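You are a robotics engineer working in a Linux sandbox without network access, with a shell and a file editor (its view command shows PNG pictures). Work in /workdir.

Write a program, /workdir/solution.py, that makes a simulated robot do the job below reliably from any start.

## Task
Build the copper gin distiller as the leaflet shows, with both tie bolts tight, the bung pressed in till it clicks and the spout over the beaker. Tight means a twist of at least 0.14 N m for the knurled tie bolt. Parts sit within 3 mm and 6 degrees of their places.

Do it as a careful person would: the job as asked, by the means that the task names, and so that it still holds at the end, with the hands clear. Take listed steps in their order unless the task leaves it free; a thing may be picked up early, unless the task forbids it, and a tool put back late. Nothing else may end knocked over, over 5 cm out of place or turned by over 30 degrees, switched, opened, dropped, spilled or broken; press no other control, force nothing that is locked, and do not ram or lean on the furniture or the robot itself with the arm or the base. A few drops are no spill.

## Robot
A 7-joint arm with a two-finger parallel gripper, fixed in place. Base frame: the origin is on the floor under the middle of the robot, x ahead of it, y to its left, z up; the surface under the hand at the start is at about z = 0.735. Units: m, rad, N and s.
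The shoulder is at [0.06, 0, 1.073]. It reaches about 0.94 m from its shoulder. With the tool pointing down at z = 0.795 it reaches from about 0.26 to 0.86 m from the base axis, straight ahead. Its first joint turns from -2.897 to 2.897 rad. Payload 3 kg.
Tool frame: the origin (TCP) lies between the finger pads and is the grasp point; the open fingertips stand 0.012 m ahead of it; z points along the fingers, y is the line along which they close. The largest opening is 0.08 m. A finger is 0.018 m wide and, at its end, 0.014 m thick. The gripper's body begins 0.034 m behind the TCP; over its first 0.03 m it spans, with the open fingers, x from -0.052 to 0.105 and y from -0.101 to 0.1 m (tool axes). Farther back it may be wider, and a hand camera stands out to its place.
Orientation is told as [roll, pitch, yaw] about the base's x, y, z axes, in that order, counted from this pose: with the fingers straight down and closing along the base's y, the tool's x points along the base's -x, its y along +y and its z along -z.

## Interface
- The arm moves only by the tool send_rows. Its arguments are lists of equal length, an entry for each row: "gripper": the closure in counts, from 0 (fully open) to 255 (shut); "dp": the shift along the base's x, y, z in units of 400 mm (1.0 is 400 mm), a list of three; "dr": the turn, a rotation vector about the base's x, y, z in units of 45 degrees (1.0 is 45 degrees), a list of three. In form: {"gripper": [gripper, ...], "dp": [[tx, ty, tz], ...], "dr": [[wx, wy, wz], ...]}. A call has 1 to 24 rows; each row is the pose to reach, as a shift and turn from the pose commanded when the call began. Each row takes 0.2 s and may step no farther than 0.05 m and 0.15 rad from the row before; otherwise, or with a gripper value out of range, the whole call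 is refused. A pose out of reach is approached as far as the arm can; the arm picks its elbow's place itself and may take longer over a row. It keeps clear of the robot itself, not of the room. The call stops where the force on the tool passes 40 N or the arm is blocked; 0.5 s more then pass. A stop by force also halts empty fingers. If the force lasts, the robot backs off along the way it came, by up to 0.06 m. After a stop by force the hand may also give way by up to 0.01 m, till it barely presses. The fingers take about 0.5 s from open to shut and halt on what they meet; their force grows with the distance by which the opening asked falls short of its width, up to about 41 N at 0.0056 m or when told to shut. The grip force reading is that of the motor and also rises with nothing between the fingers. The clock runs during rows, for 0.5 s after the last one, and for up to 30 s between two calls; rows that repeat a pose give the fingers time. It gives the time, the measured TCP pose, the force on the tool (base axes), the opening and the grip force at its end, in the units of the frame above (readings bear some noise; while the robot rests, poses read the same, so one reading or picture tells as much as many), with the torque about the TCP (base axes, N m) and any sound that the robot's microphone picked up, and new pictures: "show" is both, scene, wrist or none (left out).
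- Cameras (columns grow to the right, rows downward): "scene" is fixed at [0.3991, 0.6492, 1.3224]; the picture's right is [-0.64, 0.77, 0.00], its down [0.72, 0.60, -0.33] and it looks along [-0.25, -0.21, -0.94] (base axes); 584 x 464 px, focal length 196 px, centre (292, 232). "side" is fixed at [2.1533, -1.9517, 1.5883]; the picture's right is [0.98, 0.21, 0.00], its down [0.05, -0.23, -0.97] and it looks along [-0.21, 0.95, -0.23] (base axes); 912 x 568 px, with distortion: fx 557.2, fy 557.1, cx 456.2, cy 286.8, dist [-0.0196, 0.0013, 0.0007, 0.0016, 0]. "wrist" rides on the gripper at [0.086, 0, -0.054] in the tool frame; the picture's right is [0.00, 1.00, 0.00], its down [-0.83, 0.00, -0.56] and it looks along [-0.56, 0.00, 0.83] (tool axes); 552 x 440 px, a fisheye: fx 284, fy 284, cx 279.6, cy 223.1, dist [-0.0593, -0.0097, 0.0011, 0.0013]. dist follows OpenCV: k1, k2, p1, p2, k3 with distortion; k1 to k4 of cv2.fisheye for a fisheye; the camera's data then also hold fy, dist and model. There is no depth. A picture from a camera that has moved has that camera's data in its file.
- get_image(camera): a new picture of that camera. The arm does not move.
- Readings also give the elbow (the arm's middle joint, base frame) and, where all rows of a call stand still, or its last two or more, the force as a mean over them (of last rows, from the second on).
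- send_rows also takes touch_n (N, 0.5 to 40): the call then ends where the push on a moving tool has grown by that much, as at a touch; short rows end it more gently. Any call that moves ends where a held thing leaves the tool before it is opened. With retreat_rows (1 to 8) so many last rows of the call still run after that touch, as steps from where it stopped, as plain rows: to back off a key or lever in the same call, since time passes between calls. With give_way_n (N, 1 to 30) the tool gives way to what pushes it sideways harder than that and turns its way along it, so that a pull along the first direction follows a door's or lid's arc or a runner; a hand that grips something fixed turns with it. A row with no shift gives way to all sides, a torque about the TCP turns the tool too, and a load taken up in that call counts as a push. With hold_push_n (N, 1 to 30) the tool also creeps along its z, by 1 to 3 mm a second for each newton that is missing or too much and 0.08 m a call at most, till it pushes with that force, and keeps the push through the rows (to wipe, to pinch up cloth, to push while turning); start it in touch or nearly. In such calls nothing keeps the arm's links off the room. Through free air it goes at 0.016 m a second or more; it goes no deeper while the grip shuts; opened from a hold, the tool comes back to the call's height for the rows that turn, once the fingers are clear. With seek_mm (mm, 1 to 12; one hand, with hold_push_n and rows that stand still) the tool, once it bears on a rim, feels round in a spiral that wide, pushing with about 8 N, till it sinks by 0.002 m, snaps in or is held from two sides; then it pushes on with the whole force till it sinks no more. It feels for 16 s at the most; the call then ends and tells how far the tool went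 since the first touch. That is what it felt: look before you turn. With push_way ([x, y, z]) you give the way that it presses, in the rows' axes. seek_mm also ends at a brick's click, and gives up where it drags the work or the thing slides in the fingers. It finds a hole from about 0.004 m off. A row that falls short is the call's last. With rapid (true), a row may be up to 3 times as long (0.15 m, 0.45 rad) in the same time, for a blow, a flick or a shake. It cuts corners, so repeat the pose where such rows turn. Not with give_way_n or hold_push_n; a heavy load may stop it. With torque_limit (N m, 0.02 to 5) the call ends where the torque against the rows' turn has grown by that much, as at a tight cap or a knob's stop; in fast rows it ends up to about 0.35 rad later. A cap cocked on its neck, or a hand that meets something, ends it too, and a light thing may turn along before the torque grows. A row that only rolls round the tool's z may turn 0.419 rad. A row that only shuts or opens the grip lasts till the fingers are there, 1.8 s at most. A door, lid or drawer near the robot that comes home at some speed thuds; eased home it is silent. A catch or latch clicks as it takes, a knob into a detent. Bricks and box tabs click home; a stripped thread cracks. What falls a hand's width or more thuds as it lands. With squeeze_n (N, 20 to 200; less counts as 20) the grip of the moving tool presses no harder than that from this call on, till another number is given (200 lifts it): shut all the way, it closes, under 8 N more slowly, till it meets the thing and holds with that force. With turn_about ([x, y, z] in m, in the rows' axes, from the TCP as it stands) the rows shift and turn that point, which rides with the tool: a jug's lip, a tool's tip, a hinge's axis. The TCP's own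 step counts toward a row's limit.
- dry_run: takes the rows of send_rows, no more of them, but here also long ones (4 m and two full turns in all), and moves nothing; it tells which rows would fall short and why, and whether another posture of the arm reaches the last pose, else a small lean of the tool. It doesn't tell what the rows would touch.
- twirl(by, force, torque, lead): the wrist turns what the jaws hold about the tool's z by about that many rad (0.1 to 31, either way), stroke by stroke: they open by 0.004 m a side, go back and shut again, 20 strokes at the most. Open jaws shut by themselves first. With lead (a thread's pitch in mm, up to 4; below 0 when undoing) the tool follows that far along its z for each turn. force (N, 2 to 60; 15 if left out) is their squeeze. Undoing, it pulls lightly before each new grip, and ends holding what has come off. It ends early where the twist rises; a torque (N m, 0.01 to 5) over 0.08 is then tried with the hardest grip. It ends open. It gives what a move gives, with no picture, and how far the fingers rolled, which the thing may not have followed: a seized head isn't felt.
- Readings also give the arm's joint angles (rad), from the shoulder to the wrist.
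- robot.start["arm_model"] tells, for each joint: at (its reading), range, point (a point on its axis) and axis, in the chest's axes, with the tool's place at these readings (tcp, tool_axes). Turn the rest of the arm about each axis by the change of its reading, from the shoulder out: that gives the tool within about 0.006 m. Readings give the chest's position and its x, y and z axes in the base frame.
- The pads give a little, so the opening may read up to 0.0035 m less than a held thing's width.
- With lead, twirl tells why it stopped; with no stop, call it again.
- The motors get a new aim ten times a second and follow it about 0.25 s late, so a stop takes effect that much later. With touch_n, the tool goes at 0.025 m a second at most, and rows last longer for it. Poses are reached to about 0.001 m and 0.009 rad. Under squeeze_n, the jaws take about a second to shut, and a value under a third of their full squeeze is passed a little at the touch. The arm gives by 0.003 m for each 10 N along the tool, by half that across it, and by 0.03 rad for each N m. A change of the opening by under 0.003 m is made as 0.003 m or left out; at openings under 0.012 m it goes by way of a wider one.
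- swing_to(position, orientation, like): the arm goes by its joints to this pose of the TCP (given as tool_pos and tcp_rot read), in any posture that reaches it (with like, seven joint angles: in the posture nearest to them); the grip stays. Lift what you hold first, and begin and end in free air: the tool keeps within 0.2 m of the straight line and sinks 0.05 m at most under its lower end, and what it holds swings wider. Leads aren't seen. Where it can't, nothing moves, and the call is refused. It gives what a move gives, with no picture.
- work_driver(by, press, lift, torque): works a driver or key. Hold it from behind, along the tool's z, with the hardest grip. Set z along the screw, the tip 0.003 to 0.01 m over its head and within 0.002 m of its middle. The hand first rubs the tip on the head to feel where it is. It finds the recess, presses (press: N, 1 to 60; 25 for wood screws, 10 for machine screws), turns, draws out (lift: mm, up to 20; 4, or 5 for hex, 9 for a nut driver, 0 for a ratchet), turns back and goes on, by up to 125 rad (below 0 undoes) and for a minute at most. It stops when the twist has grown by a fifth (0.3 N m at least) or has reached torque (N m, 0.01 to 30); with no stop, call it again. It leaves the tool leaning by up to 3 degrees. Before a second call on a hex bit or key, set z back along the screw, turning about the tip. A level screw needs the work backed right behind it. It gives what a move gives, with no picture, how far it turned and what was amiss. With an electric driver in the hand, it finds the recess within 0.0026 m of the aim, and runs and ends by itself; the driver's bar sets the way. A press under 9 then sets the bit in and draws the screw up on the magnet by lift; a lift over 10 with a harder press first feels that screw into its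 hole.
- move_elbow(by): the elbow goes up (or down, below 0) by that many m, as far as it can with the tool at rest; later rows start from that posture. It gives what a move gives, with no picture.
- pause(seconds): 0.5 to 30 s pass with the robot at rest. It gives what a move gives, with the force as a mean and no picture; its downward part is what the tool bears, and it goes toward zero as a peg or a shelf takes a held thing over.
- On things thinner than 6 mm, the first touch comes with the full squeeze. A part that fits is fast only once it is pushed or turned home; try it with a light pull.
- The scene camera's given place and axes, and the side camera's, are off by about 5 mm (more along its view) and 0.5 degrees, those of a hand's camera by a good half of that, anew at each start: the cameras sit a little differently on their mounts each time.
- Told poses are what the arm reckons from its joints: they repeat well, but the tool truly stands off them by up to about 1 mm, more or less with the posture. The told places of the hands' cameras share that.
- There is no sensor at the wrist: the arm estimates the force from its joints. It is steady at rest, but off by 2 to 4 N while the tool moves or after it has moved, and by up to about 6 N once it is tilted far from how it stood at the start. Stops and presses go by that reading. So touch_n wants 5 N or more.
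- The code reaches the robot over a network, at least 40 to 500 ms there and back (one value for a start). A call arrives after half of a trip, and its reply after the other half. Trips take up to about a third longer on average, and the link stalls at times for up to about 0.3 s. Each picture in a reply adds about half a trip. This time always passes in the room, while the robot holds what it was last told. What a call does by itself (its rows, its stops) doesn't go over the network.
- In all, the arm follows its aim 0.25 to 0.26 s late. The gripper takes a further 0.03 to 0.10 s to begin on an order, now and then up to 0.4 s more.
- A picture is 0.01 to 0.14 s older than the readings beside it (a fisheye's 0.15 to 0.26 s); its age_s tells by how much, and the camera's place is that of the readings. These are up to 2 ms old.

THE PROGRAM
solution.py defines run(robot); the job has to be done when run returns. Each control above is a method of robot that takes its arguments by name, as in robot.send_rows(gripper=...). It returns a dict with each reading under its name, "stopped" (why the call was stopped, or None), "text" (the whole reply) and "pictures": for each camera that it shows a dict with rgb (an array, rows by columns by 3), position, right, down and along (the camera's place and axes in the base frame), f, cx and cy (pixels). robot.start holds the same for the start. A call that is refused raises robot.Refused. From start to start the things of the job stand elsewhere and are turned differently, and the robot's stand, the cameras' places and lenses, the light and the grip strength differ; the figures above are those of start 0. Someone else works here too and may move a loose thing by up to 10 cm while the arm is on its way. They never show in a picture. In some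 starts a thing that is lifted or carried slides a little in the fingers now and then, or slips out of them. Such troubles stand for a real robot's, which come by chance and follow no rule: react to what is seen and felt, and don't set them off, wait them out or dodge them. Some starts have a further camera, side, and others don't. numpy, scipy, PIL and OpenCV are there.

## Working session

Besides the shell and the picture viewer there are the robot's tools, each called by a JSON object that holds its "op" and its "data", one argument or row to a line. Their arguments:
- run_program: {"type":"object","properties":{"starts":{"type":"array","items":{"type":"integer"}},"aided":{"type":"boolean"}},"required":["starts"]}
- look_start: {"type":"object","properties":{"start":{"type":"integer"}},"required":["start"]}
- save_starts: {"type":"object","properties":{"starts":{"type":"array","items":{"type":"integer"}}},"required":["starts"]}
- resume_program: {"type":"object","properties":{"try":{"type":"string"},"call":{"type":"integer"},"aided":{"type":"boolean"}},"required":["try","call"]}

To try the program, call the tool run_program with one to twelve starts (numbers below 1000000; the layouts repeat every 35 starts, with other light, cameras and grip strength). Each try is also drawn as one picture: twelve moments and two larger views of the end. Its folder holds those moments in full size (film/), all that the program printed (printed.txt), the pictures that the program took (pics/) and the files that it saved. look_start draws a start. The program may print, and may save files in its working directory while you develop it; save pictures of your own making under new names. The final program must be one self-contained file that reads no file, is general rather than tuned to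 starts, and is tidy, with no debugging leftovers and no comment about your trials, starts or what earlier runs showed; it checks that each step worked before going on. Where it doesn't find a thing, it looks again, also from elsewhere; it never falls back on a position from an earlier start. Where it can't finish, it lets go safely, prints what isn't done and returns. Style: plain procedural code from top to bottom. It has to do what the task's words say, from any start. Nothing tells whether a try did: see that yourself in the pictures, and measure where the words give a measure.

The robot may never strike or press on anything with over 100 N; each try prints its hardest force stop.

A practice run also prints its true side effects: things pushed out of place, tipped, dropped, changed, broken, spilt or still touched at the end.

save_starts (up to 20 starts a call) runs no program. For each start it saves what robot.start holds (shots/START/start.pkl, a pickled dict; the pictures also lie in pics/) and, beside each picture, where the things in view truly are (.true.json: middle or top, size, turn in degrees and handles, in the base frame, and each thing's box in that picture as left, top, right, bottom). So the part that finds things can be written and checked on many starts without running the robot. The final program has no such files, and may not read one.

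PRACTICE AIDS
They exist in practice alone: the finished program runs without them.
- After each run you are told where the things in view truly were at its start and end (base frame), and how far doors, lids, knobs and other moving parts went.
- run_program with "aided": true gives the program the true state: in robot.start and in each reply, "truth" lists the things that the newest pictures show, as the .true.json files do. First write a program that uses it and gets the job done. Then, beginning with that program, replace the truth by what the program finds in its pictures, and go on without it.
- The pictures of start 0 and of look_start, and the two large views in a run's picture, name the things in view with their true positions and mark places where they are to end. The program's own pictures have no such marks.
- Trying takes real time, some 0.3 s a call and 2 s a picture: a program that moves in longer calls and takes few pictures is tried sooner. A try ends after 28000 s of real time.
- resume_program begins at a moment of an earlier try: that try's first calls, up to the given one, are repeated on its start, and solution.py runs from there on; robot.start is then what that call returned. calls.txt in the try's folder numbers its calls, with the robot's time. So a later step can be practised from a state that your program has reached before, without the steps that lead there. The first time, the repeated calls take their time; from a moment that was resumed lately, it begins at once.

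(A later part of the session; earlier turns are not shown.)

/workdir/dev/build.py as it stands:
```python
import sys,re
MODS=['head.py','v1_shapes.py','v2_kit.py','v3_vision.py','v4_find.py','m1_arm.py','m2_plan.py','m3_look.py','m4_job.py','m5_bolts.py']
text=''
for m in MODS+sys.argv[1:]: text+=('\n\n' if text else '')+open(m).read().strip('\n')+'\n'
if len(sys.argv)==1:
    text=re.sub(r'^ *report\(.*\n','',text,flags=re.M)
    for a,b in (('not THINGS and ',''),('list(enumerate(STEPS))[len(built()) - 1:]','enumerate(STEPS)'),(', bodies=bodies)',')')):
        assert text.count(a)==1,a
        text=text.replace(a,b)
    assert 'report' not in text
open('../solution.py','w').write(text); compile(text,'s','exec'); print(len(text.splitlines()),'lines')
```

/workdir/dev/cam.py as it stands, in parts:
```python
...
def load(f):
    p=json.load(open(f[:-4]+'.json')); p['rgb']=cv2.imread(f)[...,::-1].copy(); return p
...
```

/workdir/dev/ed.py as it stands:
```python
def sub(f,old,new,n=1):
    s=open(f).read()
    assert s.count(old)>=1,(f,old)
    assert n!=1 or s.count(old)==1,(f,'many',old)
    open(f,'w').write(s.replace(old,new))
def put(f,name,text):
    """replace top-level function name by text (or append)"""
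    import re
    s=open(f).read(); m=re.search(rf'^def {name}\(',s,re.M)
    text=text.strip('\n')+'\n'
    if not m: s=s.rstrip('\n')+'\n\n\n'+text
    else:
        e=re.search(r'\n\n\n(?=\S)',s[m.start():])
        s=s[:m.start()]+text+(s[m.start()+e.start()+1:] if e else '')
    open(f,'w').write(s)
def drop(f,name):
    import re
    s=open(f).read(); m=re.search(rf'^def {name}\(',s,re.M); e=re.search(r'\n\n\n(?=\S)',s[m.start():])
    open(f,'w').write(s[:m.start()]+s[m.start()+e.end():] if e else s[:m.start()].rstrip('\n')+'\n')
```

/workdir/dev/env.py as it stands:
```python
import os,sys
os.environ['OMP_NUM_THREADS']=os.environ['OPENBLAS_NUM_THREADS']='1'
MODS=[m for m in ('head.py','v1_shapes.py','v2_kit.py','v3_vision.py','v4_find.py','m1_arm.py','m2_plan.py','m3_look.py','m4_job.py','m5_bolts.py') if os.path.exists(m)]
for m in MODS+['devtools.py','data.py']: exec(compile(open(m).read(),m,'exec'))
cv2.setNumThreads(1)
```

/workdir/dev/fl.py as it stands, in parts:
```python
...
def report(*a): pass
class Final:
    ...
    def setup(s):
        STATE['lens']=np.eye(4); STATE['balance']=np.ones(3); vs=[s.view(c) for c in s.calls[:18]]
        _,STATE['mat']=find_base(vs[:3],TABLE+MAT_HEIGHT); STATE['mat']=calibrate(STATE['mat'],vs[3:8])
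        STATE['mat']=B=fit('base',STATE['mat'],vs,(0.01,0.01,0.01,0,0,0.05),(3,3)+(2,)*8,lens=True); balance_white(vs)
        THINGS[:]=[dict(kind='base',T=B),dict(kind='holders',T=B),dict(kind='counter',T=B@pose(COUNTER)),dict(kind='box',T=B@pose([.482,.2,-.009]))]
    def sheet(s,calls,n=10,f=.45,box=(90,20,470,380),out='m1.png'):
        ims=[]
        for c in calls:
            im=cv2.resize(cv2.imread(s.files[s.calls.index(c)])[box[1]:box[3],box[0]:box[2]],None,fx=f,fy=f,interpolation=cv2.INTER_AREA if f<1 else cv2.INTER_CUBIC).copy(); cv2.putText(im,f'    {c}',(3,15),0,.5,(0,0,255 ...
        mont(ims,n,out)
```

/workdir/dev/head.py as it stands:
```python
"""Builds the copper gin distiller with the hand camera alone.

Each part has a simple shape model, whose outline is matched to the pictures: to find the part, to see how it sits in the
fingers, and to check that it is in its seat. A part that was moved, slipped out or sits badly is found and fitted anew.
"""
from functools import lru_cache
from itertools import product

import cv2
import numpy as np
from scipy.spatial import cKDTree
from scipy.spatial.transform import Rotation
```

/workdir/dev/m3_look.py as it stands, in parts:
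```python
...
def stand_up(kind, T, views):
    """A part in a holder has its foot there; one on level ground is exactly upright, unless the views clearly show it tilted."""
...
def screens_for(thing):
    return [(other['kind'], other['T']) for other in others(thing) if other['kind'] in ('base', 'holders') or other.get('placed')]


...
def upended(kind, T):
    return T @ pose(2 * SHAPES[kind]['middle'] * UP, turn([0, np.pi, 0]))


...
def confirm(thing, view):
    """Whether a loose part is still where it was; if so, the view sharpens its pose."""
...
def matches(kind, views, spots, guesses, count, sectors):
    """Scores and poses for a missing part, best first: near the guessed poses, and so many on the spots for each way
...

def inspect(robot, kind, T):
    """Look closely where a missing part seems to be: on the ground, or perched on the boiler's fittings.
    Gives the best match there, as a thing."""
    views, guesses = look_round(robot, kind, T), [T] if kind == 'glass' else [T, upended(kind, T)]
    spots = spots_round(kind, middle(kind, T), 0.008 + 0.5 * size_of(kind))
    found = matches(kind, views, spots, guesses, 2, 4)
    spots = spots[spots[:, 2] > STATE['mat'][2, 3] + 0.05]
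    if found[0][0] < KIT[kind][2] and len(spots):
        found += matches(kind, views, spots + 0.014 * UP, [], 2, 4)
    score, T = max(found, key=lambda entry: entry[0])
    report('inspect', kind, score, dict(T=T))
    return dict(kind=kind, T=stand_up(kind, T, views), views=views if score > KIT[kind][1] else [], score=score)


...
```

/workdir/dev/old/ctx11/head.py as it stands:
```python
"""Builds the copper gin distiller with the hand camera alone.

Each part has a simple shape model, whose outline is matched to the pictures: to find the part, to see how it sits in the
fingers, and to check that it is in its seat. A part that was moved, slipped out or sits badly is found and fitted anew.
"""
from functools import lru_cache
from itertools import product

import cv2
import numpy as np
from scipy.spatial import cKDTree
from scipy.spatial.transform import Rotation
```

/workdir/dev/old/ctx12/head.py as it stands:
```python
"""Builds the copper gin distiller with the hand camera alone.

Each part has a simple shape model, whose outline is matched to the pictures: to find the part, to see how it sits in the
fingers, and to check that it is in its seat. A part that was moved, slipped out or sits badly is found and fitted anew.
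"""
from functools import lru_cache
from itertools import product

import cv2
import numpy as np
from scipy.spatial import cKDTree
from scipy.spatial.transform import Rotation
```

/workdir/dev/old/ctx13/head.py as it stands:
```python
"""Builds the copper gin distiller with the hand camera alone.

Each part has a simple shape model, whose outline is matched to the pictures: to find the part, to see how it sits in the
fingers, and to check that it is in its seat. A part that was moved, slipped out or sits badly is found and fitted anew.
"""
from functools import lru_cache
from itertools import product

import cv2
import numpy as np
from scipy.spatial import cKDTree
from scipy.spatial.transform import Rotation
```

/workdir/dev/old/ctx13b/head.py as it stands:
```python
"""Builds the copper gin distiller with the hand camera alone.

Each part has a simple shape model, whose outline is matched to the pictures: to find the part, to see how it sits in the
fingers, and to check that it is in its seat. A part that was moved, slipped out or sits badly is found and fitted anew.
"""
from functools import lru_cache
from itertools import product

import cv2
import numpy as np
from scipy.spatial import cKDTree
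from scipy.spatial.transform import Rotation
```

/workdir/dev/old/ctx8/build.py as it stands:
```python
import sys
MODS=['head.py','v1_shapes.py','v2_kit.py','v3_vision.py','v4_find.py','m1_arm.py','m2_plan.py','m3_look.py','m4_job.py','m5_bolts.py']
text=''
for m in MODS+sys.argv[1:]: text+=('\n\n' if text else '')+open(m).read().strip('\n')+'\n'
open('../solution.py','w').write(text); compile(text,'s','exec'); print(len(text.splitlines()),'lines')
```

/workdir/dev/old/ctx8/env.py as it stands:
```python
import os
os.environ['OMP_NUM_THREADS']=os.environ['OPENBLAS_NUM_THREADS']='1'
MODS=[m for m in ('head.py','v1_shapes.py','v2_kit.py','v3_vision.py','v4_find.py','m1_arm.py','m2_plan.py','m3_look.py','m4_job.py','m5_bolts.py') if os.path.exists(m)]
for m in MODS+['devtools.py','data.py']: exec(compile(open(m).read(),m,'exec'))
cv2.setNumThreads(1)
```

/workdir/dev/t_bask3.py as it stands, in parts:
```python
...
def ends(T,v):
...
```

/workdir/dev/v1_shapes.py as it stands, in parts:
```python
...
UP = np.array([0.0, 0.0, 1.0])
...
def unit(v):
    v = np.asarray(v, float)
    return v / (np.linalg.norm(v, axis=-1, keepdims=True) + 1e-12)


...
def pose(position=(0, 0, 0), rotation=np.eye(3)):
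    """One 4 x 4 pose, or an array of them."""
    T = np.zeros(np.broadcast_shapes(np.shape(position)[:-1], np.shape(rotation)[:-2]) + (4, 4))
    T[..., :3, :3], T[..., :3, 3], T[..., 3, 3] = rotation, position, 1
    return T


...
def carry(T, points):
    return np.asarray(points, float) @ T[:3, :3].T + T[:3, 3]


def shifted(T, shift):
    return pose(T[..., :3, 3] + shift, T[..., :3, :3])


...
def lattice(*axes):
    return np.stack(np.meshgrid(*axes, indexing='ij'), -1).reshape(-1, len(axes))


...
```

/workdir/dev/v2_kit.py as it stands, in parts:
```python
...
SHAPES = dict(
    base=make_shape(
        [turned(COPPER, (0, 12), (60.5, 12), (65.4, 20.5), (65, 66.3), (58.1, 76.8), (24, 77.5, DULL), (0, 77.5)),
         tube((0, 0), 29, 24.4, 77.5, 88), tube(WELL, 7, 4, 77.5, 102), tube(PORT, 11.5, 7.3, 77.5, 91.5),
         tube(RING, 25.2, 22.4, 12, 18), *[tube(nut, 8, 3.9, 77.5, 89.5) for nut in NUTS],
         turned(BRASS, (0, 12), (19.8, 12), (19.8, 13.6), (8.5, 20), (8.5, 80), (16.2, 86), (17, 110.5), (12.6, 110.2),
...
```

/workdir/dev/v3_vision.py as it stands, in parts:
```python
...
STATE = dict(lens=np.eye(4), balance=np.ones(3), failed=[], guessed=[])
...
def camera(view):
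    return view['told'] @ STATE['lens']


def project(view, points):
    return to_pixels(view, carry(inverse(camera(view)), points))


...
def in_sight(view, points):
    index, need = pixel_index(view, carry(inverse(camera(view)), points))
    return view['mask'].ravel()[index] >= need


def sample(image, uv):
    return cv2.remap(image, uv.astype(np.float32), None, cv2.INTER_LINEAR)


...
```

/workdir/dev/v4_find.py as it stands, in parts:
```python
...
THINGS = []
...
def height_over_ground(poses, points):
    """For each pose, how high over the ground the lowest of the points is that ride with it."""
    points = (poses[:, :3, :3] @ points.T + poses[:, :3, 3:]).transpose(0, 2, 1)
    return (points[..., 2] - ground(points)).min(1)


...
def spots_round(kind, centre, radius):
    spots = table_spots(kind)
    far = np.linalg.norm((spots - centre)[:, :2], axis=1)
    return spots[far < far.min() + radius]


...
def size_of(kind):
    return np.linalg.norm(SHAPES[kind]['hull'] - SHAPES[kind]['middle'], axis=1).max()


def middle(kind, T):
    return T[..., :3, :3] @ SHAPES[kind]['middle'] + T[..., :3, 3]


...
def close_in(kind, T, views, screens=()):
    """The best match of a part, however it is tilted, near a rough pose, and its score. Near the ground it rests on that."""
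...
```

```bash
cd /workdir/dev; python - <<'E'
from ed import *
sub('m3_look.py','''def inspect(robot, kind, T):''','''def berries(T, views):
    """How clearly the views show the mouth of a basket at this pose speckled with berries; below 0 if they show it plain.
    That tells its two ends apart, which its outline doesn't."""
    mouth, total = carry(T, lattice(*[np.arange(-0.012, 0.0121, 0.002)] * 2, [0.026])), 0
    for view in views:
        facing = unit(camera(view)[:3, 3] - mouth.mean(0)) @ T[:3, 2]
        speckle = np.linalg.norm(sample(view['edges'], project(view, mouth)[None])[0], axis=1)
        total += max(0, facing - 0.08) * ((speckle - 0.3) @ in_sight(view, mouth))
    return total


def inspect(robot, kind, T):''')
sub('m3_look.py','''    report('inspect', kind, score, dict(T=T))
''','''    if kind == 'basket' and berries(upended(kind, T), views) > berries(T, views):
        T = upended(kind, T)
    report('inspect', kind, score, dict(T=T))
''')
E
cat > t_bask4.py <<'E'
exec(open('fl.py').read())
F=Final('034_start50'); out,S,TH=pickle.load(open('bask.pkl','rb')); STATE.update(S); THINGS[:]=TH
for cs,found in out:
    views=[F.view(c,0.055) for c in cs]
    look_round=lambda *a:views
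    th=inspect(None,'basket',found[0][1]); T=th['T']
    print(cs,round(th['score'],2),np.round(T[:3,2],2),np.round(middle('basket',T),4),round(berries(T,views),1),round(berries(upended('basket',T),views),1))
E
python t_bask4.py &
cat > t_bask5.py <<'E'
exec(open('fl.py').read())
def triples(F):
    for k in range(18,len(F.calls)-2):
        js=[json.load(open(f[:-4]+'.json')) for f in F.files[k:k+3]]
        A=np.zeros((3,3)); b=np.zeros(3); L=[]
        for j in js:
            C=pose(j['position'],np.array([j['right'],j['down'],j['along']]).T); d=C[:3,:3]@unit([0,-0.15,1]); P=np.eye(3)-np.outer(d,d); A+=P; b+=P@C[:3,3]; L.append((P,C[:3,3]))
        if np.linalg.eigvalsh(A)[0]<0.15: continue
        c=np.linalg.solve(A,b)
        if max(np.linalg.norm(P@(c-e)) for P,e in L)<0.003 and max(np.linalg.norm(c-e) for P,e in L)<0.3: yield F.calls[k:k+3],c
for name,kind in (('034_start50','chamber'),('034_start47','beaker'),('028_start69','beaker'),('032_start48','chamber'),('028_start66','basket')):
    F=Final(name); F.setup(); tr=list(triples(F)); print(name,[cs for cs,_ in tr])
    for cs,c in (tr[-1:] if name=='032_start48' else tr[:1]):
        views=[F.view(x,0.06) for x in cs]
        found=matches(kind,views,spots_round(kind,c,0.008+0.5*size_of(kind)),[],2,4)
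        print(name,kind,cs,[(round(float(s),2),round(float(T[2,2]),2)) for s,T in found[:6]])
E
timeout 550 python t_bask5.py; wait; cat /tmp/s2.txt
```

```text
(425, 430, 436) 0.68 [-0.03 -0.05  1.  ] [0.3545 0.2517 0.7617] 94.4 0.0
(474, 479, 485) 0.55 [0.68 0.73 0.01] [0.102  0.5552 0.7665] 2.9 -4.8
(513, 517, 522) 0.56 [ 0.15  0.99 -0.  ] [0.0617 0.5563 0.7663] 0.0 -6.3
(554, 558, 563) 0.49 [-0.59  0.81  0.  ] [0.0826 0.5791 0.7666] 2.5 -3.8
(602, 606, 611) 0.61 [-0.  0.  1.] [0.1423 0.6898 0.7576] 100.9 0.0
034_start50 [[361, 365, 370], [430, 436, 442], [474, 479, 485], [479, 485, 489], [513, 517, 522], [517, 522, 530], [554, 558, 563], [602, 606, 611], [720, 727, 729], [727, 729, 735], [729, 735, 737], [739, 741, 765], [741, 765, 767], [765, 767, 791], [767, 791, 793], [791, 793, 809], [793, 809, 811], [823, 825, 849], [825, 849, 851], [849, 851, 875], [851, 875, 877], [875, 877, 893], [877, 893, 895], [907, 909, 921], [909, 921, 923], [934, 936, 948], [936, 948, 950], [963, 965, 977], [965, 977, 979], [990, 992, 1004], [992, 1004, 1006], [1019, 1021, 1033], [1021, 1033, 1035], [1046, 1048, 1060], [1048, 1060, 1062]]
034_start50 chamber [361, 365, 370] [(0.76, 1.0), (0.75, 1.0), (0.52, -1.0), (0.51, -1.0), (0.24, 0.02), (0.23, -0.16)]
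034_start47 [[80, 84, 89], [124, 128, 133], [242, 246, 251], [560, 566, 568], [566, 568, 574], [568, 574, 576], [578, 580, 604], [580, 604, 606], [604, 606, 630], [606, 630, 632], [630, 632, 646], [632, 646, 648], [659, 661, 685], [661, 685, 687], [685, 687, 711], [687, 711, 713], [711, 713, 727], [713, 727, 729], [740, 742, 754], [742, 754, 756], [767, 769, 781], [769, 781, 783], [794, 796, 808], [796, 808, 810], [821, 823, 835], [823, 835, 837], [848, 850, 862], [850, 862, 864], [875, 877, 889], [877, 889, 891], [926, 930, 935]]
034_start47 beaker [80, 84, 89] [(0.15, 0.86), (0.15, 0.04), (0.14, -0.96), (0.13, 0.24), (0.13, -0.93), (0.13, 0.67)]
028_start69 [[81, 85, 90], [112, 116, 121], [358, 362, 367], [559, 565, 567], [565, 567, 573], [567, 573, 575], [577, 579, 603], [579, 603, 605], [603, 605, 629], [605, 629, 631], [629, 631, 647], [631, 647, 649], [661, 663, 687], [663, 687, 689], [687, 689, 713], [689, 713, 715], [713, 715, 731], [715, 731, 733], [745, 747, 759], [747, 759, 761], [772, 774, 786], [774, 786, 788], [800, 802, 814], [802, 814, 816], [827, 829, 841], [829, 841, 843], [880, 886, 891]]
028_start69 beaker [81, 85, 90] [(0.19, 0.94), (0.16, -0.92), (0.15, -0.05), (0.14, -0.05), (0.14, 0.04), (0.14, -0.04)]
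032_start48 [[77, 81, 86], [104, 108, 113], [370, 373, 378], [430, 433, 439], [492, 498, 504], [637, 644, 646], [644, 646, 652], [646, 652, 654], [656, 658, 682], [658, 682, 684], [682, 684, 708], [684, 708, 710], [708, 710, 720], [710, 720, 722], [733, 735, 759], [735, 759, 761], [759, 761, 785], [761, 785, 787], [785, 787, 799], [787, 799, 801], [812, 814, 826], [814, 826, 828], [839, 841, 853], [841, 853, 855], [866, 868, 880], [868, 880, 882], [893, 895, 907], [895, 907, 909], [920, 922, 934], [922, 934, 936], [947, 949, 961], [949, 961, 963]]
032_start48 chamber [949, 961, 963] [(0.17, -0.01), (0.14, 0.16), (0.14, -0.01), (0.14, -0.24), (0.13, -0.18), (0.13, 0.14)]
028_start66 [[74, 79, 85], [194, 198, 203], [297, 302, 308], [492, 496, 501], [609, 613, 618], [655, 657, 663], [657, 663, 665], [667, 669, 693], [669, 693, 695], [693, 695, 719], [695, 719, 721], [719, 721, 733], [721, 733, 735], [746, 748, 772], [748, 772, 774], [772, 774, 798], [774, 798, 800], [798, 800, 816], [800, 816, 818], [829, 831, 843], [831, 843, 845], [856, 858, 870], [858, 870, 872], [883, 885, 897], [885, 897, 899], [910, 912, 924], [912, 924, 926]]
028_start66 basket [74, 79, 85] [(0.2, 0.98), (0.17, -0.65), (0.17, -0.59), (0.17, 0.99), (0.16, -0.99), (0.16, 0.12)]
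The beaker slipped out of the fingers.
Looking for the beaker again.
The cap slipped out of the fingers.
Looking for the cap again.
Looking for the cap again.
Looking for the cap again.
```

```bash
cd /workdir/dev; cat > t_bask6.py <<'E'
exec(open('fl.py').read())
F=Final('034_start50'); out,S,TH=pickle.load(open('bask.pkl','rb')); STATE.update(S); THINGS[:]=TH
for (cs,found),nxt in zip([out[0],out[2]],(442,530)):
    views=[F.view(c,0.055) for c in cs]
    A=upended('basket',found[0][1]); B=close_in('basket',A,views,screens_for(None))[1]
    C=shifted(A,-height_over_ground(A[None],SHAPES['basket']['hull'])[0]*UP)
    for T in (A,B,C):
        T=stand_up('basket',T,views); print(cs,np.round(T[:3,2],2),np.round(middle('basket',T),4),end=' -> ')
        th=dict(kind='basket',T=T,views=views); ok=confirm(th,F.view(nxt,0.055)); print(ok,round(th['score'],2),np.round(th['T'][:3,2],2),np.round(middle('basket',th['T']),4))
E
python t_bask6.py &
python - <<'E'
s=open('t_bask5.py').read()
s=s[:s.index("for name,kind in")]+'''
for name,kind,first in (('034_start47','beaker',124),('028_start69','beaker',112),('032_start48','chamber',492),('028_start66','basket',492)):
    F=Final(name); F.setup()
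    for cs,c in [t for t in triples(F) if t[0][0]==first]:
        views=[F.view(x,0.06) for x in cs]
        found=matches(kind,views,spots_round(kind,c,0.008+0.5*size_of(kind)),[],2,4)
        print(name,kind,cs,[(round(float(s),2),round(float(T[2,2]),2)) for s,T in found[:6]], kind=='basket' and (berries(found[0][1],views),berries(upended(kind,found[0][1]),views)))
'''
exec(s)
E
wait
```

```text
(425, 430, 436) [-0.03 -0.05  1.  ] [0.3545 0.2517 0.7617] -> True 0.56 [-0.  0.  1.] [0.3542 0.2508 0.7575]
(425, 430, 436) [0.13 0.05 0.99] [0.3528 0.2506 0.7612] -> True 0.51 [-0. -0.  1.] [0.3541 0.2511 0.7577]
(425, 430, 436) [0. 0. 1.] [0.3539 0.2513 0.758 ] -> True 0.6 [ 0. -0.  1.] [0.354  0.2508 0.7575]
(513, 517, 522) [ 0.15  0.99 -0.  ] [0.0617 0.5563 0.7663] -> True 0.61 [ 0.15  0.99 -0.04] [0.0618 0.5555 0.7665]
(513, 517, 522) [ 0.15  0.99 -0.01] [0.0617 0.5562 0.7665] -> True 0.6 [ 0.15  0.99 -0.04] [0.0618 0.5555 0.7665]
(513, 517, 522) [ 0.15  0.99 -0.  ] [0.0617 0.5563 0.7668] -> True 0.6 [ 0.15  0.99 -0.04] [0.0618 0.5555 0.7665]
034_start47 beaker [124, 128, 133] [(0.54, 1.0), (0.46, -1.0), (0.42, -1.0), (0.38, 1.0), (0.2, -0.06), (0.2, -0.04)] False
028_start69 beaker [112, 116, 121] [(0.52, 1.0), (0.51, 1.0), (0.4, -1.0), (0.23, 0.0), (0.21, -0.1), (0.21, -0.06)] False
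032_start48 chamber [492, 498, 504] [(0.47, 0.8), (0.46, 0.8), (0.43, -0.88), (0.43, 0.82), (0.41, -0.85), (0.27, 0.48)] False
028_start66 basket [492, 496, 501] [(0.62, 1.0), (0.5, 1.0), (0.47, 0.99), (0.46, -1.0), (0.45, 0.98), (0.44, -1.0)] (np.float64(93.46135349545392), np.float32(0.0))
```

```bash
cd /workdir/dev; python build.py; diff ../solution.py old/final_034.py; SURVEY=1 timeout 570 python -u sim.py 027_start27 27 0 1 2>&1 | tail -5; cat /tmp/s2.txt
```

```text
1827 lines
1313,1323d1312
< def berries(T, views):
<     """How clearly the views show the mouth of a basket at this pose speckled with berries; below 0 if they show it plain.
<     That tells its two ends apart, which its outline doesn't."""
<     mouth, total = carry(T, lattice(*[np.arange(-0.012, 0.0121, 0.002)] * 2, [0.026])), 0
<     for view in views:
<         facing = unit(camera(view)[:3, 3] - mouth.mean(0)) @ T[:3, 2]
<         speckle = np.linalg.norm(sample(view['edges'], project(view, mouth)[None])[0], axis=1)
<         total += max(0, facing - 0.08) * ((speckle - 0.3) @ in_sight(view, mouth))
<     return total
< 
< 
1334,1335d1322
<     if kind == 'basket' and berries(upended(kind, T), views) > berries(T, views):
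<         T = upended(kind, T)
The still is built.
ended 508 s 407 MB
The beaker slipped out of the fingers.
Looking for the beaker again.
The cap slipped out of the fingers.
Looking for the cap again.
Looking for the cap again.
Looking for the cap again.
The cap slipped out of the fingers.
Looking for the cap again.
Looking for the cap again.
The head slipped out of the fingers.
Looking for the head again.
The still is built.
ended 715 s 354 MB
```

```bash
cd /workdir/dev; cp ../solution.py old/final_035.py; mkdir -p old/ctx13c; cp head.py v?_*.py m?_*.py old/ctx13c/
```

```text
(no output)
```

{"op": "run_program", "data": {
  "starts": [50,53,59,60,61,62]
}}

```text
start 50: the program ran to its end; ended at 2256 s after 852 calls; force stops 0; side effects: none; picture: runs/035_start50/film.png
truly, at the start (base frame, m): bubble plate middle [0.299, 0.631, 0.763], turned -45.0 degrees; bubble cap middle [0.149, 0.798, 0.752], turned 37.0 degrees; sight glass middle [0.224, 0.663, 0.758], turned -142.0 degrees; bubble plate middle [0.238, 0.346, 0.756], turned 11.0 degrees; bubble cap middle [0.132, 0.675, 0.752], turned 90.0 degrees; sight glass middle [0.063, 0.723, 0.758], turned -40.0 degrees; bubble plate middle [0.122, 0.416, 0.756], turned 109.0 degrees; bubble cap middle [0.115, 0.561, 0.752], turned -45.0 degrees; sight glass middle [0.059, 0.617, 0.758], turned -45.0 degrees; botanical chamber middle [0.568, 0.363, 0.764], turned -45.0 degrees; botanical basket middle [0.355, 0.252, 0.757], turned 20.0 degrees; distiller head middle [0.617, 0.286, 0.766], turned 143.0 degrees; condenser middle [0.586, 0.063, 0.831], turned -96.0 degrees; swan neck pipe middle [0.504, 0.2, 0.773], turned -45.0 degrees; dial thermometer middle [0.482, 0.091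, 0.762], turned -82.0 degrees; receiving beaker middle [0.398, 0.2, 0.771], turned -45.0 degrees
truly, at the end (base frame, m): bubble plate middle [0.375, 0.506, 0.84], turned -34.0 degrees; sight glass middle [0.376, 0.506, 0.851], turned 123.0 degrees; bubble plate middle [0.376, 0.505, 0.873], turned 30.0 degrees; sight glass middle [0.377, 0.505, 0.917], turned -39.0 degrees; bubble plate middle [0.376, 0.505, 0.906], turned 109.0 degrees; sight glass middle [0.376, 0.505, 0.884], turned -64.0 degrees; botanical chamber middle [0.376, 0.505, 0.947], turned -35.0 degrees; botanical basket middle [0.375, 0.506, 0.947], turned 40.0 degrees; distiller head middle [0.376, 0.505, 0.985], turned 135.0 degrees; condenser middle [0.456, 0.408, 0.92], turned -44.0 degrees; swan neck pipe middle [0.42, 0.46, 1.022], turned -45.0 degrees; dial thermometer middle [0.328, 0.514, 0.84], turned -30.0 degrees; receiving beaker middle [0.427, 0.38, 0.785], turned -160.0 degrees; knurled tie bolt middle [0.343, 0.472, 0.906], turned 71.0 degrees; knurled tie bolt middle [0.408, 0.538, 0.906], turned -112.0 degrees; filler bung middle [0.366, 0.552, 0.836], turned 106.0 degrees
The still is built.

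start 53: the program ran to its end; ended at 2288 s after 882 calls; force stops 0; side effects: none; picture: runs/035_start53/film.png
truly, at the start (base frame, m): bubble plate middle [0.565, 0.293, 0.763], turned -138.0 degrees; bubble cap middle [0.541, 0.364, 0.752], turned -118.0 degrees; sight glass middle [0.558, 0.445, 0.758], turned -90.0 degrees; bubble plate middle [0.269, 0.366, 0.753], turned 153.0 degrees; bubble cap middle [0.532, 0.516, 0.752], turned 121.0 degrees; sight glass middle [0.464, 0.509, 0.758], turned 50.0 degrees; bubble plate middle [0.37, 0.24, 0.76], turned -126.0 degrees; bubble cap middle [0.378, 0.365, 0.752], turned -90.0 degrees; sight glass middle [0.378, 0.445, 0.758], turned -90.0 degrees; botanical chamber middle [0.558, -0.095, 0.764], turned -90.0 degrees; botanical basket middle [0.345, 0.134, 0.757], turned 175.0 degrees; distiller head middle [0.528, -0.185, 0.766], turned -90.0 degrees; condenser middle [0.411, -0.324, 0.831], turned 3.0 degrees; swan neck pipe middle [0.398, -0.165, 0.773], turned -90.0 degrees; dial thermometer middle [0.312, -0.124, 0.762], turned -107.0 degrees; receiving beaker middle [0.334, -0.006, 0.771], turned 62.0 degrees
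truly, at the end (base frame, m): bubble plate middle [0.523, 0.142, 0.84], turned 176.0 degrees; sight glass middle [0.524, 0.142, 0.851], turned -175.0 degrees; bubble plate middle [0.523, 0.141, 0.906], turned 138.0 degrees; sight glass middle [0.523, 0.142, 0.917], turned 45.0 degrees; bubble plate middle [0.524, 0.141, 0.873], turned 179.0 degrees; sight glass middle [0.523, 0.141, 0.884], turned -105.0 degrees; botanical chamber middle [0.523, 0.142, 0.947], turned -80.0 degrees; botanical basket middle [0.522, 0.142, 0.947], turned 150.0 degrees; distiller head middle [0.524, 0.142, 0.985], turned -90.0 degrees; condenser middle [0.512, 0.016, 0.92], turned -90.0 degrees; swan neck pipe middle [0.524, 0.079, 1.022], turned -89.0 degrees; dial thermometer middle [0.496, 0.181, 0.84], turned -61.0 degrees; receiving beaker middle [0.472, 0.017, 0.785], turned -123.0 degrees; knurled tie bolt middle [0.477, 0.141, 0.907], turned -37.0 degrees; knurled tie bolt middle [0.569, 0.142, 0.907], turned 164.0 degrees; filler bung middle [0.55, 0.182, 0.836], turned 77.0 degrees
The still is built.

start 59: the program ran to its end; ended at 2387 s after 917 calls; force stops 0; side effects: none; picture: runs/035_start59/film.png
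truly, at the start (base frame, m): bubble plate middle [0.528, 0.325, 0.761], turned 66.0 degrees; bubble cap middle [0.508, 0.415, 0.752], turned -90.0 degrees; sight glass middle [0.513, 0.565, 0.758], turned -137.0 degrees; bubble plate middle [0.254, 0.332, 0.756], turned 53.0 degrees; bubble cap middle [0.418, 0.437, 0.752], turned 54.0 degrees; sight glass middle [0.409, 0.523, 0.758], turned -141.0 degrees; bubble plate middle [0.283, 0.178, 0.756], turned -144.0 degrees; bubble cap middle [0.328, 0.415, 0.752], turned -90.0 degrees; sight glass middle [0.328, 0.495, 0.758], turned -90.0 degrees; botanical chamber middle [0.533, -0.059, 0.764], turned -173.0 degrees; botanical basket middle [0.266, -0.043, 0.757], turned 69.0 degrees; distiller head middle [0.421, -0.148, 0.766], turned -5.0 degrees; condenser middle [0.488, -0.335, 0.822], turned 94.0 degrees; swan neck pipe middle [0.348, -0.115, 0.773], turned -90.0 degrees; dial thermometer middle [0.497, -0.128, 0.762], turned 45.0 degrees; receiving beaker middle [0.275, 0.063, 0.771], turned 133.0 degrees
truly, at the end (base frame, m): bubble plate middle [0.474, 0.193, 0.906], turned -2.0 degrees; sight glass middle [0.474, 0.193, 0.917], turned -173.0 degrees; bubble plate middle [0.474, 0.192, 0.84], turned 37.0 degrees; sight glass middle [0.474, 0.193, 0.884], turned -176.0 degrees; bubble plate middle [0.475, 0.193, 0.873], turned -154.0 degrees; sight glass middle [0.474, 0.193, 0.851], turned -140.0 degrees; botanical chamber middle [0.474, 0.193, 0.947], turned -153.0 degrees; botanical basket middle [0.473, 0.193, 0.947], turned 128.0 degrees; distiller head middle [0.473, 0.192, 0.985], turned 90.0 degrees; condenser middle [0.462, 0.066, 0.92], turned -90.0 degrees; swan neck pipe middle [0.474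, 0.129, 1.022], turned -90.0 degrees; dial thermometer middle [0.447, 0.232, 0.84], turned 130.0 degrees; receiving beaker middle [0.421, 0.066, 0.785], turned 3.0 degrees; knurled tie bolt middle [0.428, 0.192, 0.907], turned -173.0 degrees; knurled tie bolt middle [0.52, 0.192, 0.907], turned 13.0 degrees; filler bung middle [0.501, 0.231, 0.836], turned -112.0 degrees
Looking for the bung again.
The still is built.

start 60: the program ran to its end; ended at 5351 s after 2282 calls; force stops 10, the hardest at 48 N; side effects: none; picture: runs/035_start60/film.png
truly, at the start (base frame, m): bubble plate middle [0.205, 0.693, 0.761], turned -154.0 degrees; bubble cap middle [0.03, 0.808, 0.752], turned 27.0 degrees; sight glass middle [0.115, 0.815, 0.758], turned -45.0 degrees; bubble plate middle [0.03, 0.511, 0.756], turned -101.0 degrees; bubble cap middle [0.103, 0.619, 0.752], turned 168.0 degrees; sight glass middle [0.071, 0.709, 0.758], turned 43.0 degrees; bubble plate middle [0.212, 0.445, 0.756], turned -177.0 degrees; bubble cap middle [0.045, 0.631, 0.752], turned -45.0 degrees; sight glass middle [-0.012, 0.688, 0.758], turned -45.0 degrees; botanical chamber middle [0.607, 0.443, 0.755], turned -32.0 degrees; botanical basket middle [0.43, 0.373, 0.757], turned -45.0 degrees; distiller head middle [0.54, 0.348, 0.766], turned -45.0 degrees; condenser middle [0.647, 0.233, 0.831], turned 48.0 degrees; swan neck pipe middle [0.434, 0.271, 0.773], turned -45.0 degrees; dial thermometer middle [0.353, 0.192, 0.762], turned -142.0 degrees; receiving beaker middle [0.327, 0.271, 0.771], turned -45.0 degrees
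truly, at the end (base frame, m): bubble plate middle [0.325, 0.6, 0.867], turned -171.0 degrees; bubble cap middle [0.028, 0.807, 0.752], turned 27.0 degrees; sight glass middle [0.113, 0.815, 0.758], turned -45.0 degrees; bubble plate middle [0.028, 0.51, 0.756], turned -101.0 degrees; sight glass middle [0.316, 0.589, 0.851], turned -55.0 degrees; bubble plate middle [0.303, 0.574, 0.84], turned -153.0 degrees; bubble cap middle [0.329, 0.605, 0.874], turned -84.0 degrees; sight glass middle [-0.019, 0.674, 0.758], turned 8.0 degrees; botanical chamber middle [0.607, 0.443, 0.755], turned -32.0 degrees; botanical basket middle [0.428, 0.373, 0.757], turned -45.0 degrees; distiller head middle [0.538, 0.349, 0.766], turned -45.0 degrees; condenser middle [0.646, 0.233, 0.831], turned 48.0 degrees; swan neck pipe middle [0.432, 0.271, 0.773], turned -45.0 degrees; dial thermometer middle [0.256, 0.584, 0.84], turned -112.0 degrees; receiving beaker middle [0.356, 0.451, 0.785], turned 100.0 degrees; knurled tie bolt middle [0.623, 0.329, 0.827], turned -45.0 degrees
The plate slipped out of the fingers.
Looking for the plate again.
Looking for the glass again.
Looking for the glass again.
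Looking for the glass again.
Looking for the glass again.
Looking for the glass again.
Looking for the glass again.
Looking for the glass again.
Looking for the glass again.
Looking for the glass again.
Looking for the glass again.
Looking for the glass again.
Looking for the glass again.
Looking for the glass again.
Looking for the glass again.
Looking for the glass again.
Looking for the glass again.
Looking for the glass again.
Looking for the glass again.
Not done: glass, plate, cap, glass, chamber, basket, head, bolt, bolt, condenser, pipe.

start 61: the program ran to its end; ended at 2286 s after 878 calls; force stops 0; side effects: none; picture: runs/035_start61/film.png
truly, at the start (base frame, m): bubble plate middle [0.673, 0.262, 0.752], turned 96.0 degrees; bubble cap middle [0.561, 0.527, 0.752], turned 149.0 degrees; sight glass middle [0.614, 0.379, 0.758], turned -105.0 degrees; bubble plate middle [0.365, 0.204, 0.756], turned -91.0 degrees; bubble cap middle [0.382, 0.5, 0.752], turned -119.0 degrees; sight glass middle [0.518, 0.445, 0.758], turned -90.0 degrees; bubble plate middle [0.378, -0.009, 0.756], turned -142.0 degrees; bubble cap middle [0.428, 0.365, 0.752], turned -90.0 degrees; sight glass middle [0.428, 0.445, 0.758], turned -90.0 degrees; botanical chamber middle [0.65, -0.109, 0.764], turned -2.0 degrees; botanical basket middle [0.518, -0.09, 0.757], turned -90.0 degrees; distiller head middle [0.608, -0.392, 0.757], turned -97.0 degrees; condenser middle [0.451, -0.276, 0.831], turned 95.0 degrees; swan neck pipe middle [0.448, -0.165, 0.773], turned -90.0 degrees; dial thermometer middle [0.435, -0.337, 0.762], turned -103.0 degrees; receiving beaker middle [0.373, -0.09, 0.771], turned -90.0 degrees
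truly, at the end (base frame, m): bubble plate middle [0.574, 0.142, 0.873], turned 114.0 degrees; sight glass middle [0.574, 0.142, 0.851], turned -151.0 degrees; bubble plate middle [0.573, 0.141, 0.84], turned -120.0 degrees; sight glass middle [0.574, 0.142, 0.884], turned -95.0 degrees; bubble plate middle [0.574, 0.143, 0.905], turned -118.0 degrees; sight glass middle [0.574, 0.143, 0.917], turned -100.0 degrees; botanical chamber middle [0.573, 0.142, 0.947], turned 58.0 degrees; botanical basket middle [0.572, 0.143, 0.947], turned -57.0 degrees; distiller head middle [0.573, 0.141, 0.985], turned -90.0 degrees; condenser middle [0.562, 0.017, 0.92], turned -89.0 degrees; swan neck pipe middle [0.574, 0.079, 1.022], turned -89.0 degrees; dial thermometer middle [0.546, 0.182, 0.84], turned 6.0 degrees; receiving beaker middle [0.521, 0.017, 0.785], turned -180.0 degrees; knurled tie bolt middle [0.527, 0.142, 0.906], turned -124.0 degrees; knurled tie bolt middle [0.619, 0.142, 0.906], turned 145.0 degrees; filler bung middle [0.6, 0.182, 0.836], turned 16.0 degrees
The still is built.

start 62: the program ran to its end; ended at 2312 s after 895 calls; force stops 0; side effects: none; picture: runs/035_start62/film.png
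truly, at the start (base frame, m): bubble plate middle [0.578, 0.354, 0.76], turned 13.0 degrees; bubble cap middle [0.482, 0.406, 0.752], turned -7.0 degrees; sight glass middle [0.306, 0.518, 0.758], turned -6.0 degrees; bubble plate middle [0.468, 0.335, 0.763], turned -90.0 degrees; bubble cap middle [0.417, 0.424, 0.752], turned -174.0 degrees; sight glass middle [0.478, 0.522, 0.758], turned 38.0 degrees; bubble plate middle [0.3, 0.164, 0.756], turned -87.0 degrees; bubble cap middle [0.378, 0.415, 0.752], turned -90.0 degrees; sight glass middle [0.378, 0.495, 0.758], turned -90.0 degrees; botanical chamber middle [0.584, -0.046, 0.764], turned -106.0 degrees; botanical basket middle [0.36, 0.061, 0.757], turned 77.0 degrees; distiller head middle [0.476, -0.17, 0.766], turned 95.0 degrees; condenser middle [0.456, -0.332, 0.822], turned -30.0 degrees; swan neck pipe middle [0.398, -0.115, 0.773], turned -90.0 degrees; dial thermometer middle [0.285, -0.233, 0.762], turned 19.0 degrees; receiving beaker middle [0.318, -0.005, 0.771], turned -164.0 degrees
truly, at the end (base frame, m): bubble plate middle [0.524, 0.192, 0.873], turned -12.0 degrees; sight glass middle [0.523, 0.192, 0.917], turned -11.0 degrees; bubble plate middle [0.523, 0.192, 0.84], turned -95.0 degrees; sight glass middle [0.524, 0.192, 0.851], turned -37.0 degrees; bubble plate middle [0.524, 0.192, 0.906], turned -96.0 degrees; sight glass middle [0.524, 0.192, 0.884], turned -155.0 degrees; botanical chamber middle [0.523, 0.191, 0.947], turned -91.0 degrees; botanical basket middle [0.523, 0.19, 0.947], turned 137.0 degrees; distiller head middle [0.523, 0.191, 0.985], turned 90.0 degrees; condenser middle [0.512, 0.067, 0.92], turned -90.0 degrees; swan neck pipe middle [0.523, 0.129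, 1.022], turned -90.0 degrees; dial thermometer middle [0.497, 0.231, 0.84], turned 96.0 degrees; receiving beaker middle [0.47, 0.066, 0.785], turned 31.0 degrees; knurled tie bolt middle [0.477, 0.191, 0.906], turned -22.0 degrees; knurled tie bolt middle [0.569, 0.191, 0.906], turned 152.0 degrees; filler bung middle [0.55, 0.231, 0.836], turned 106.0 degrees
The still is built.
```

```bash
cd /workdir/dev; timeout 100 python - <<'E'
exec(open('fl.py').read())
F=Final('035_start60')
cs=[c for c in F.calls if 150<c<420][:60]
F.sheet(cs,10,.45,out='m1.png')
from PIL import Image
out=Image.new('RGB',(1560,810))
for k,s in enumerate((50,53,59,60,61,62)):
    im=Image.open(f'../runs/035_start{s}/film.png').crop((700,600,1220,1000))
    out.paste(im,(520*(k%3),405*(k//3)))
out.save('/tmp/ends.png')
E
```

```text
(no output)
```

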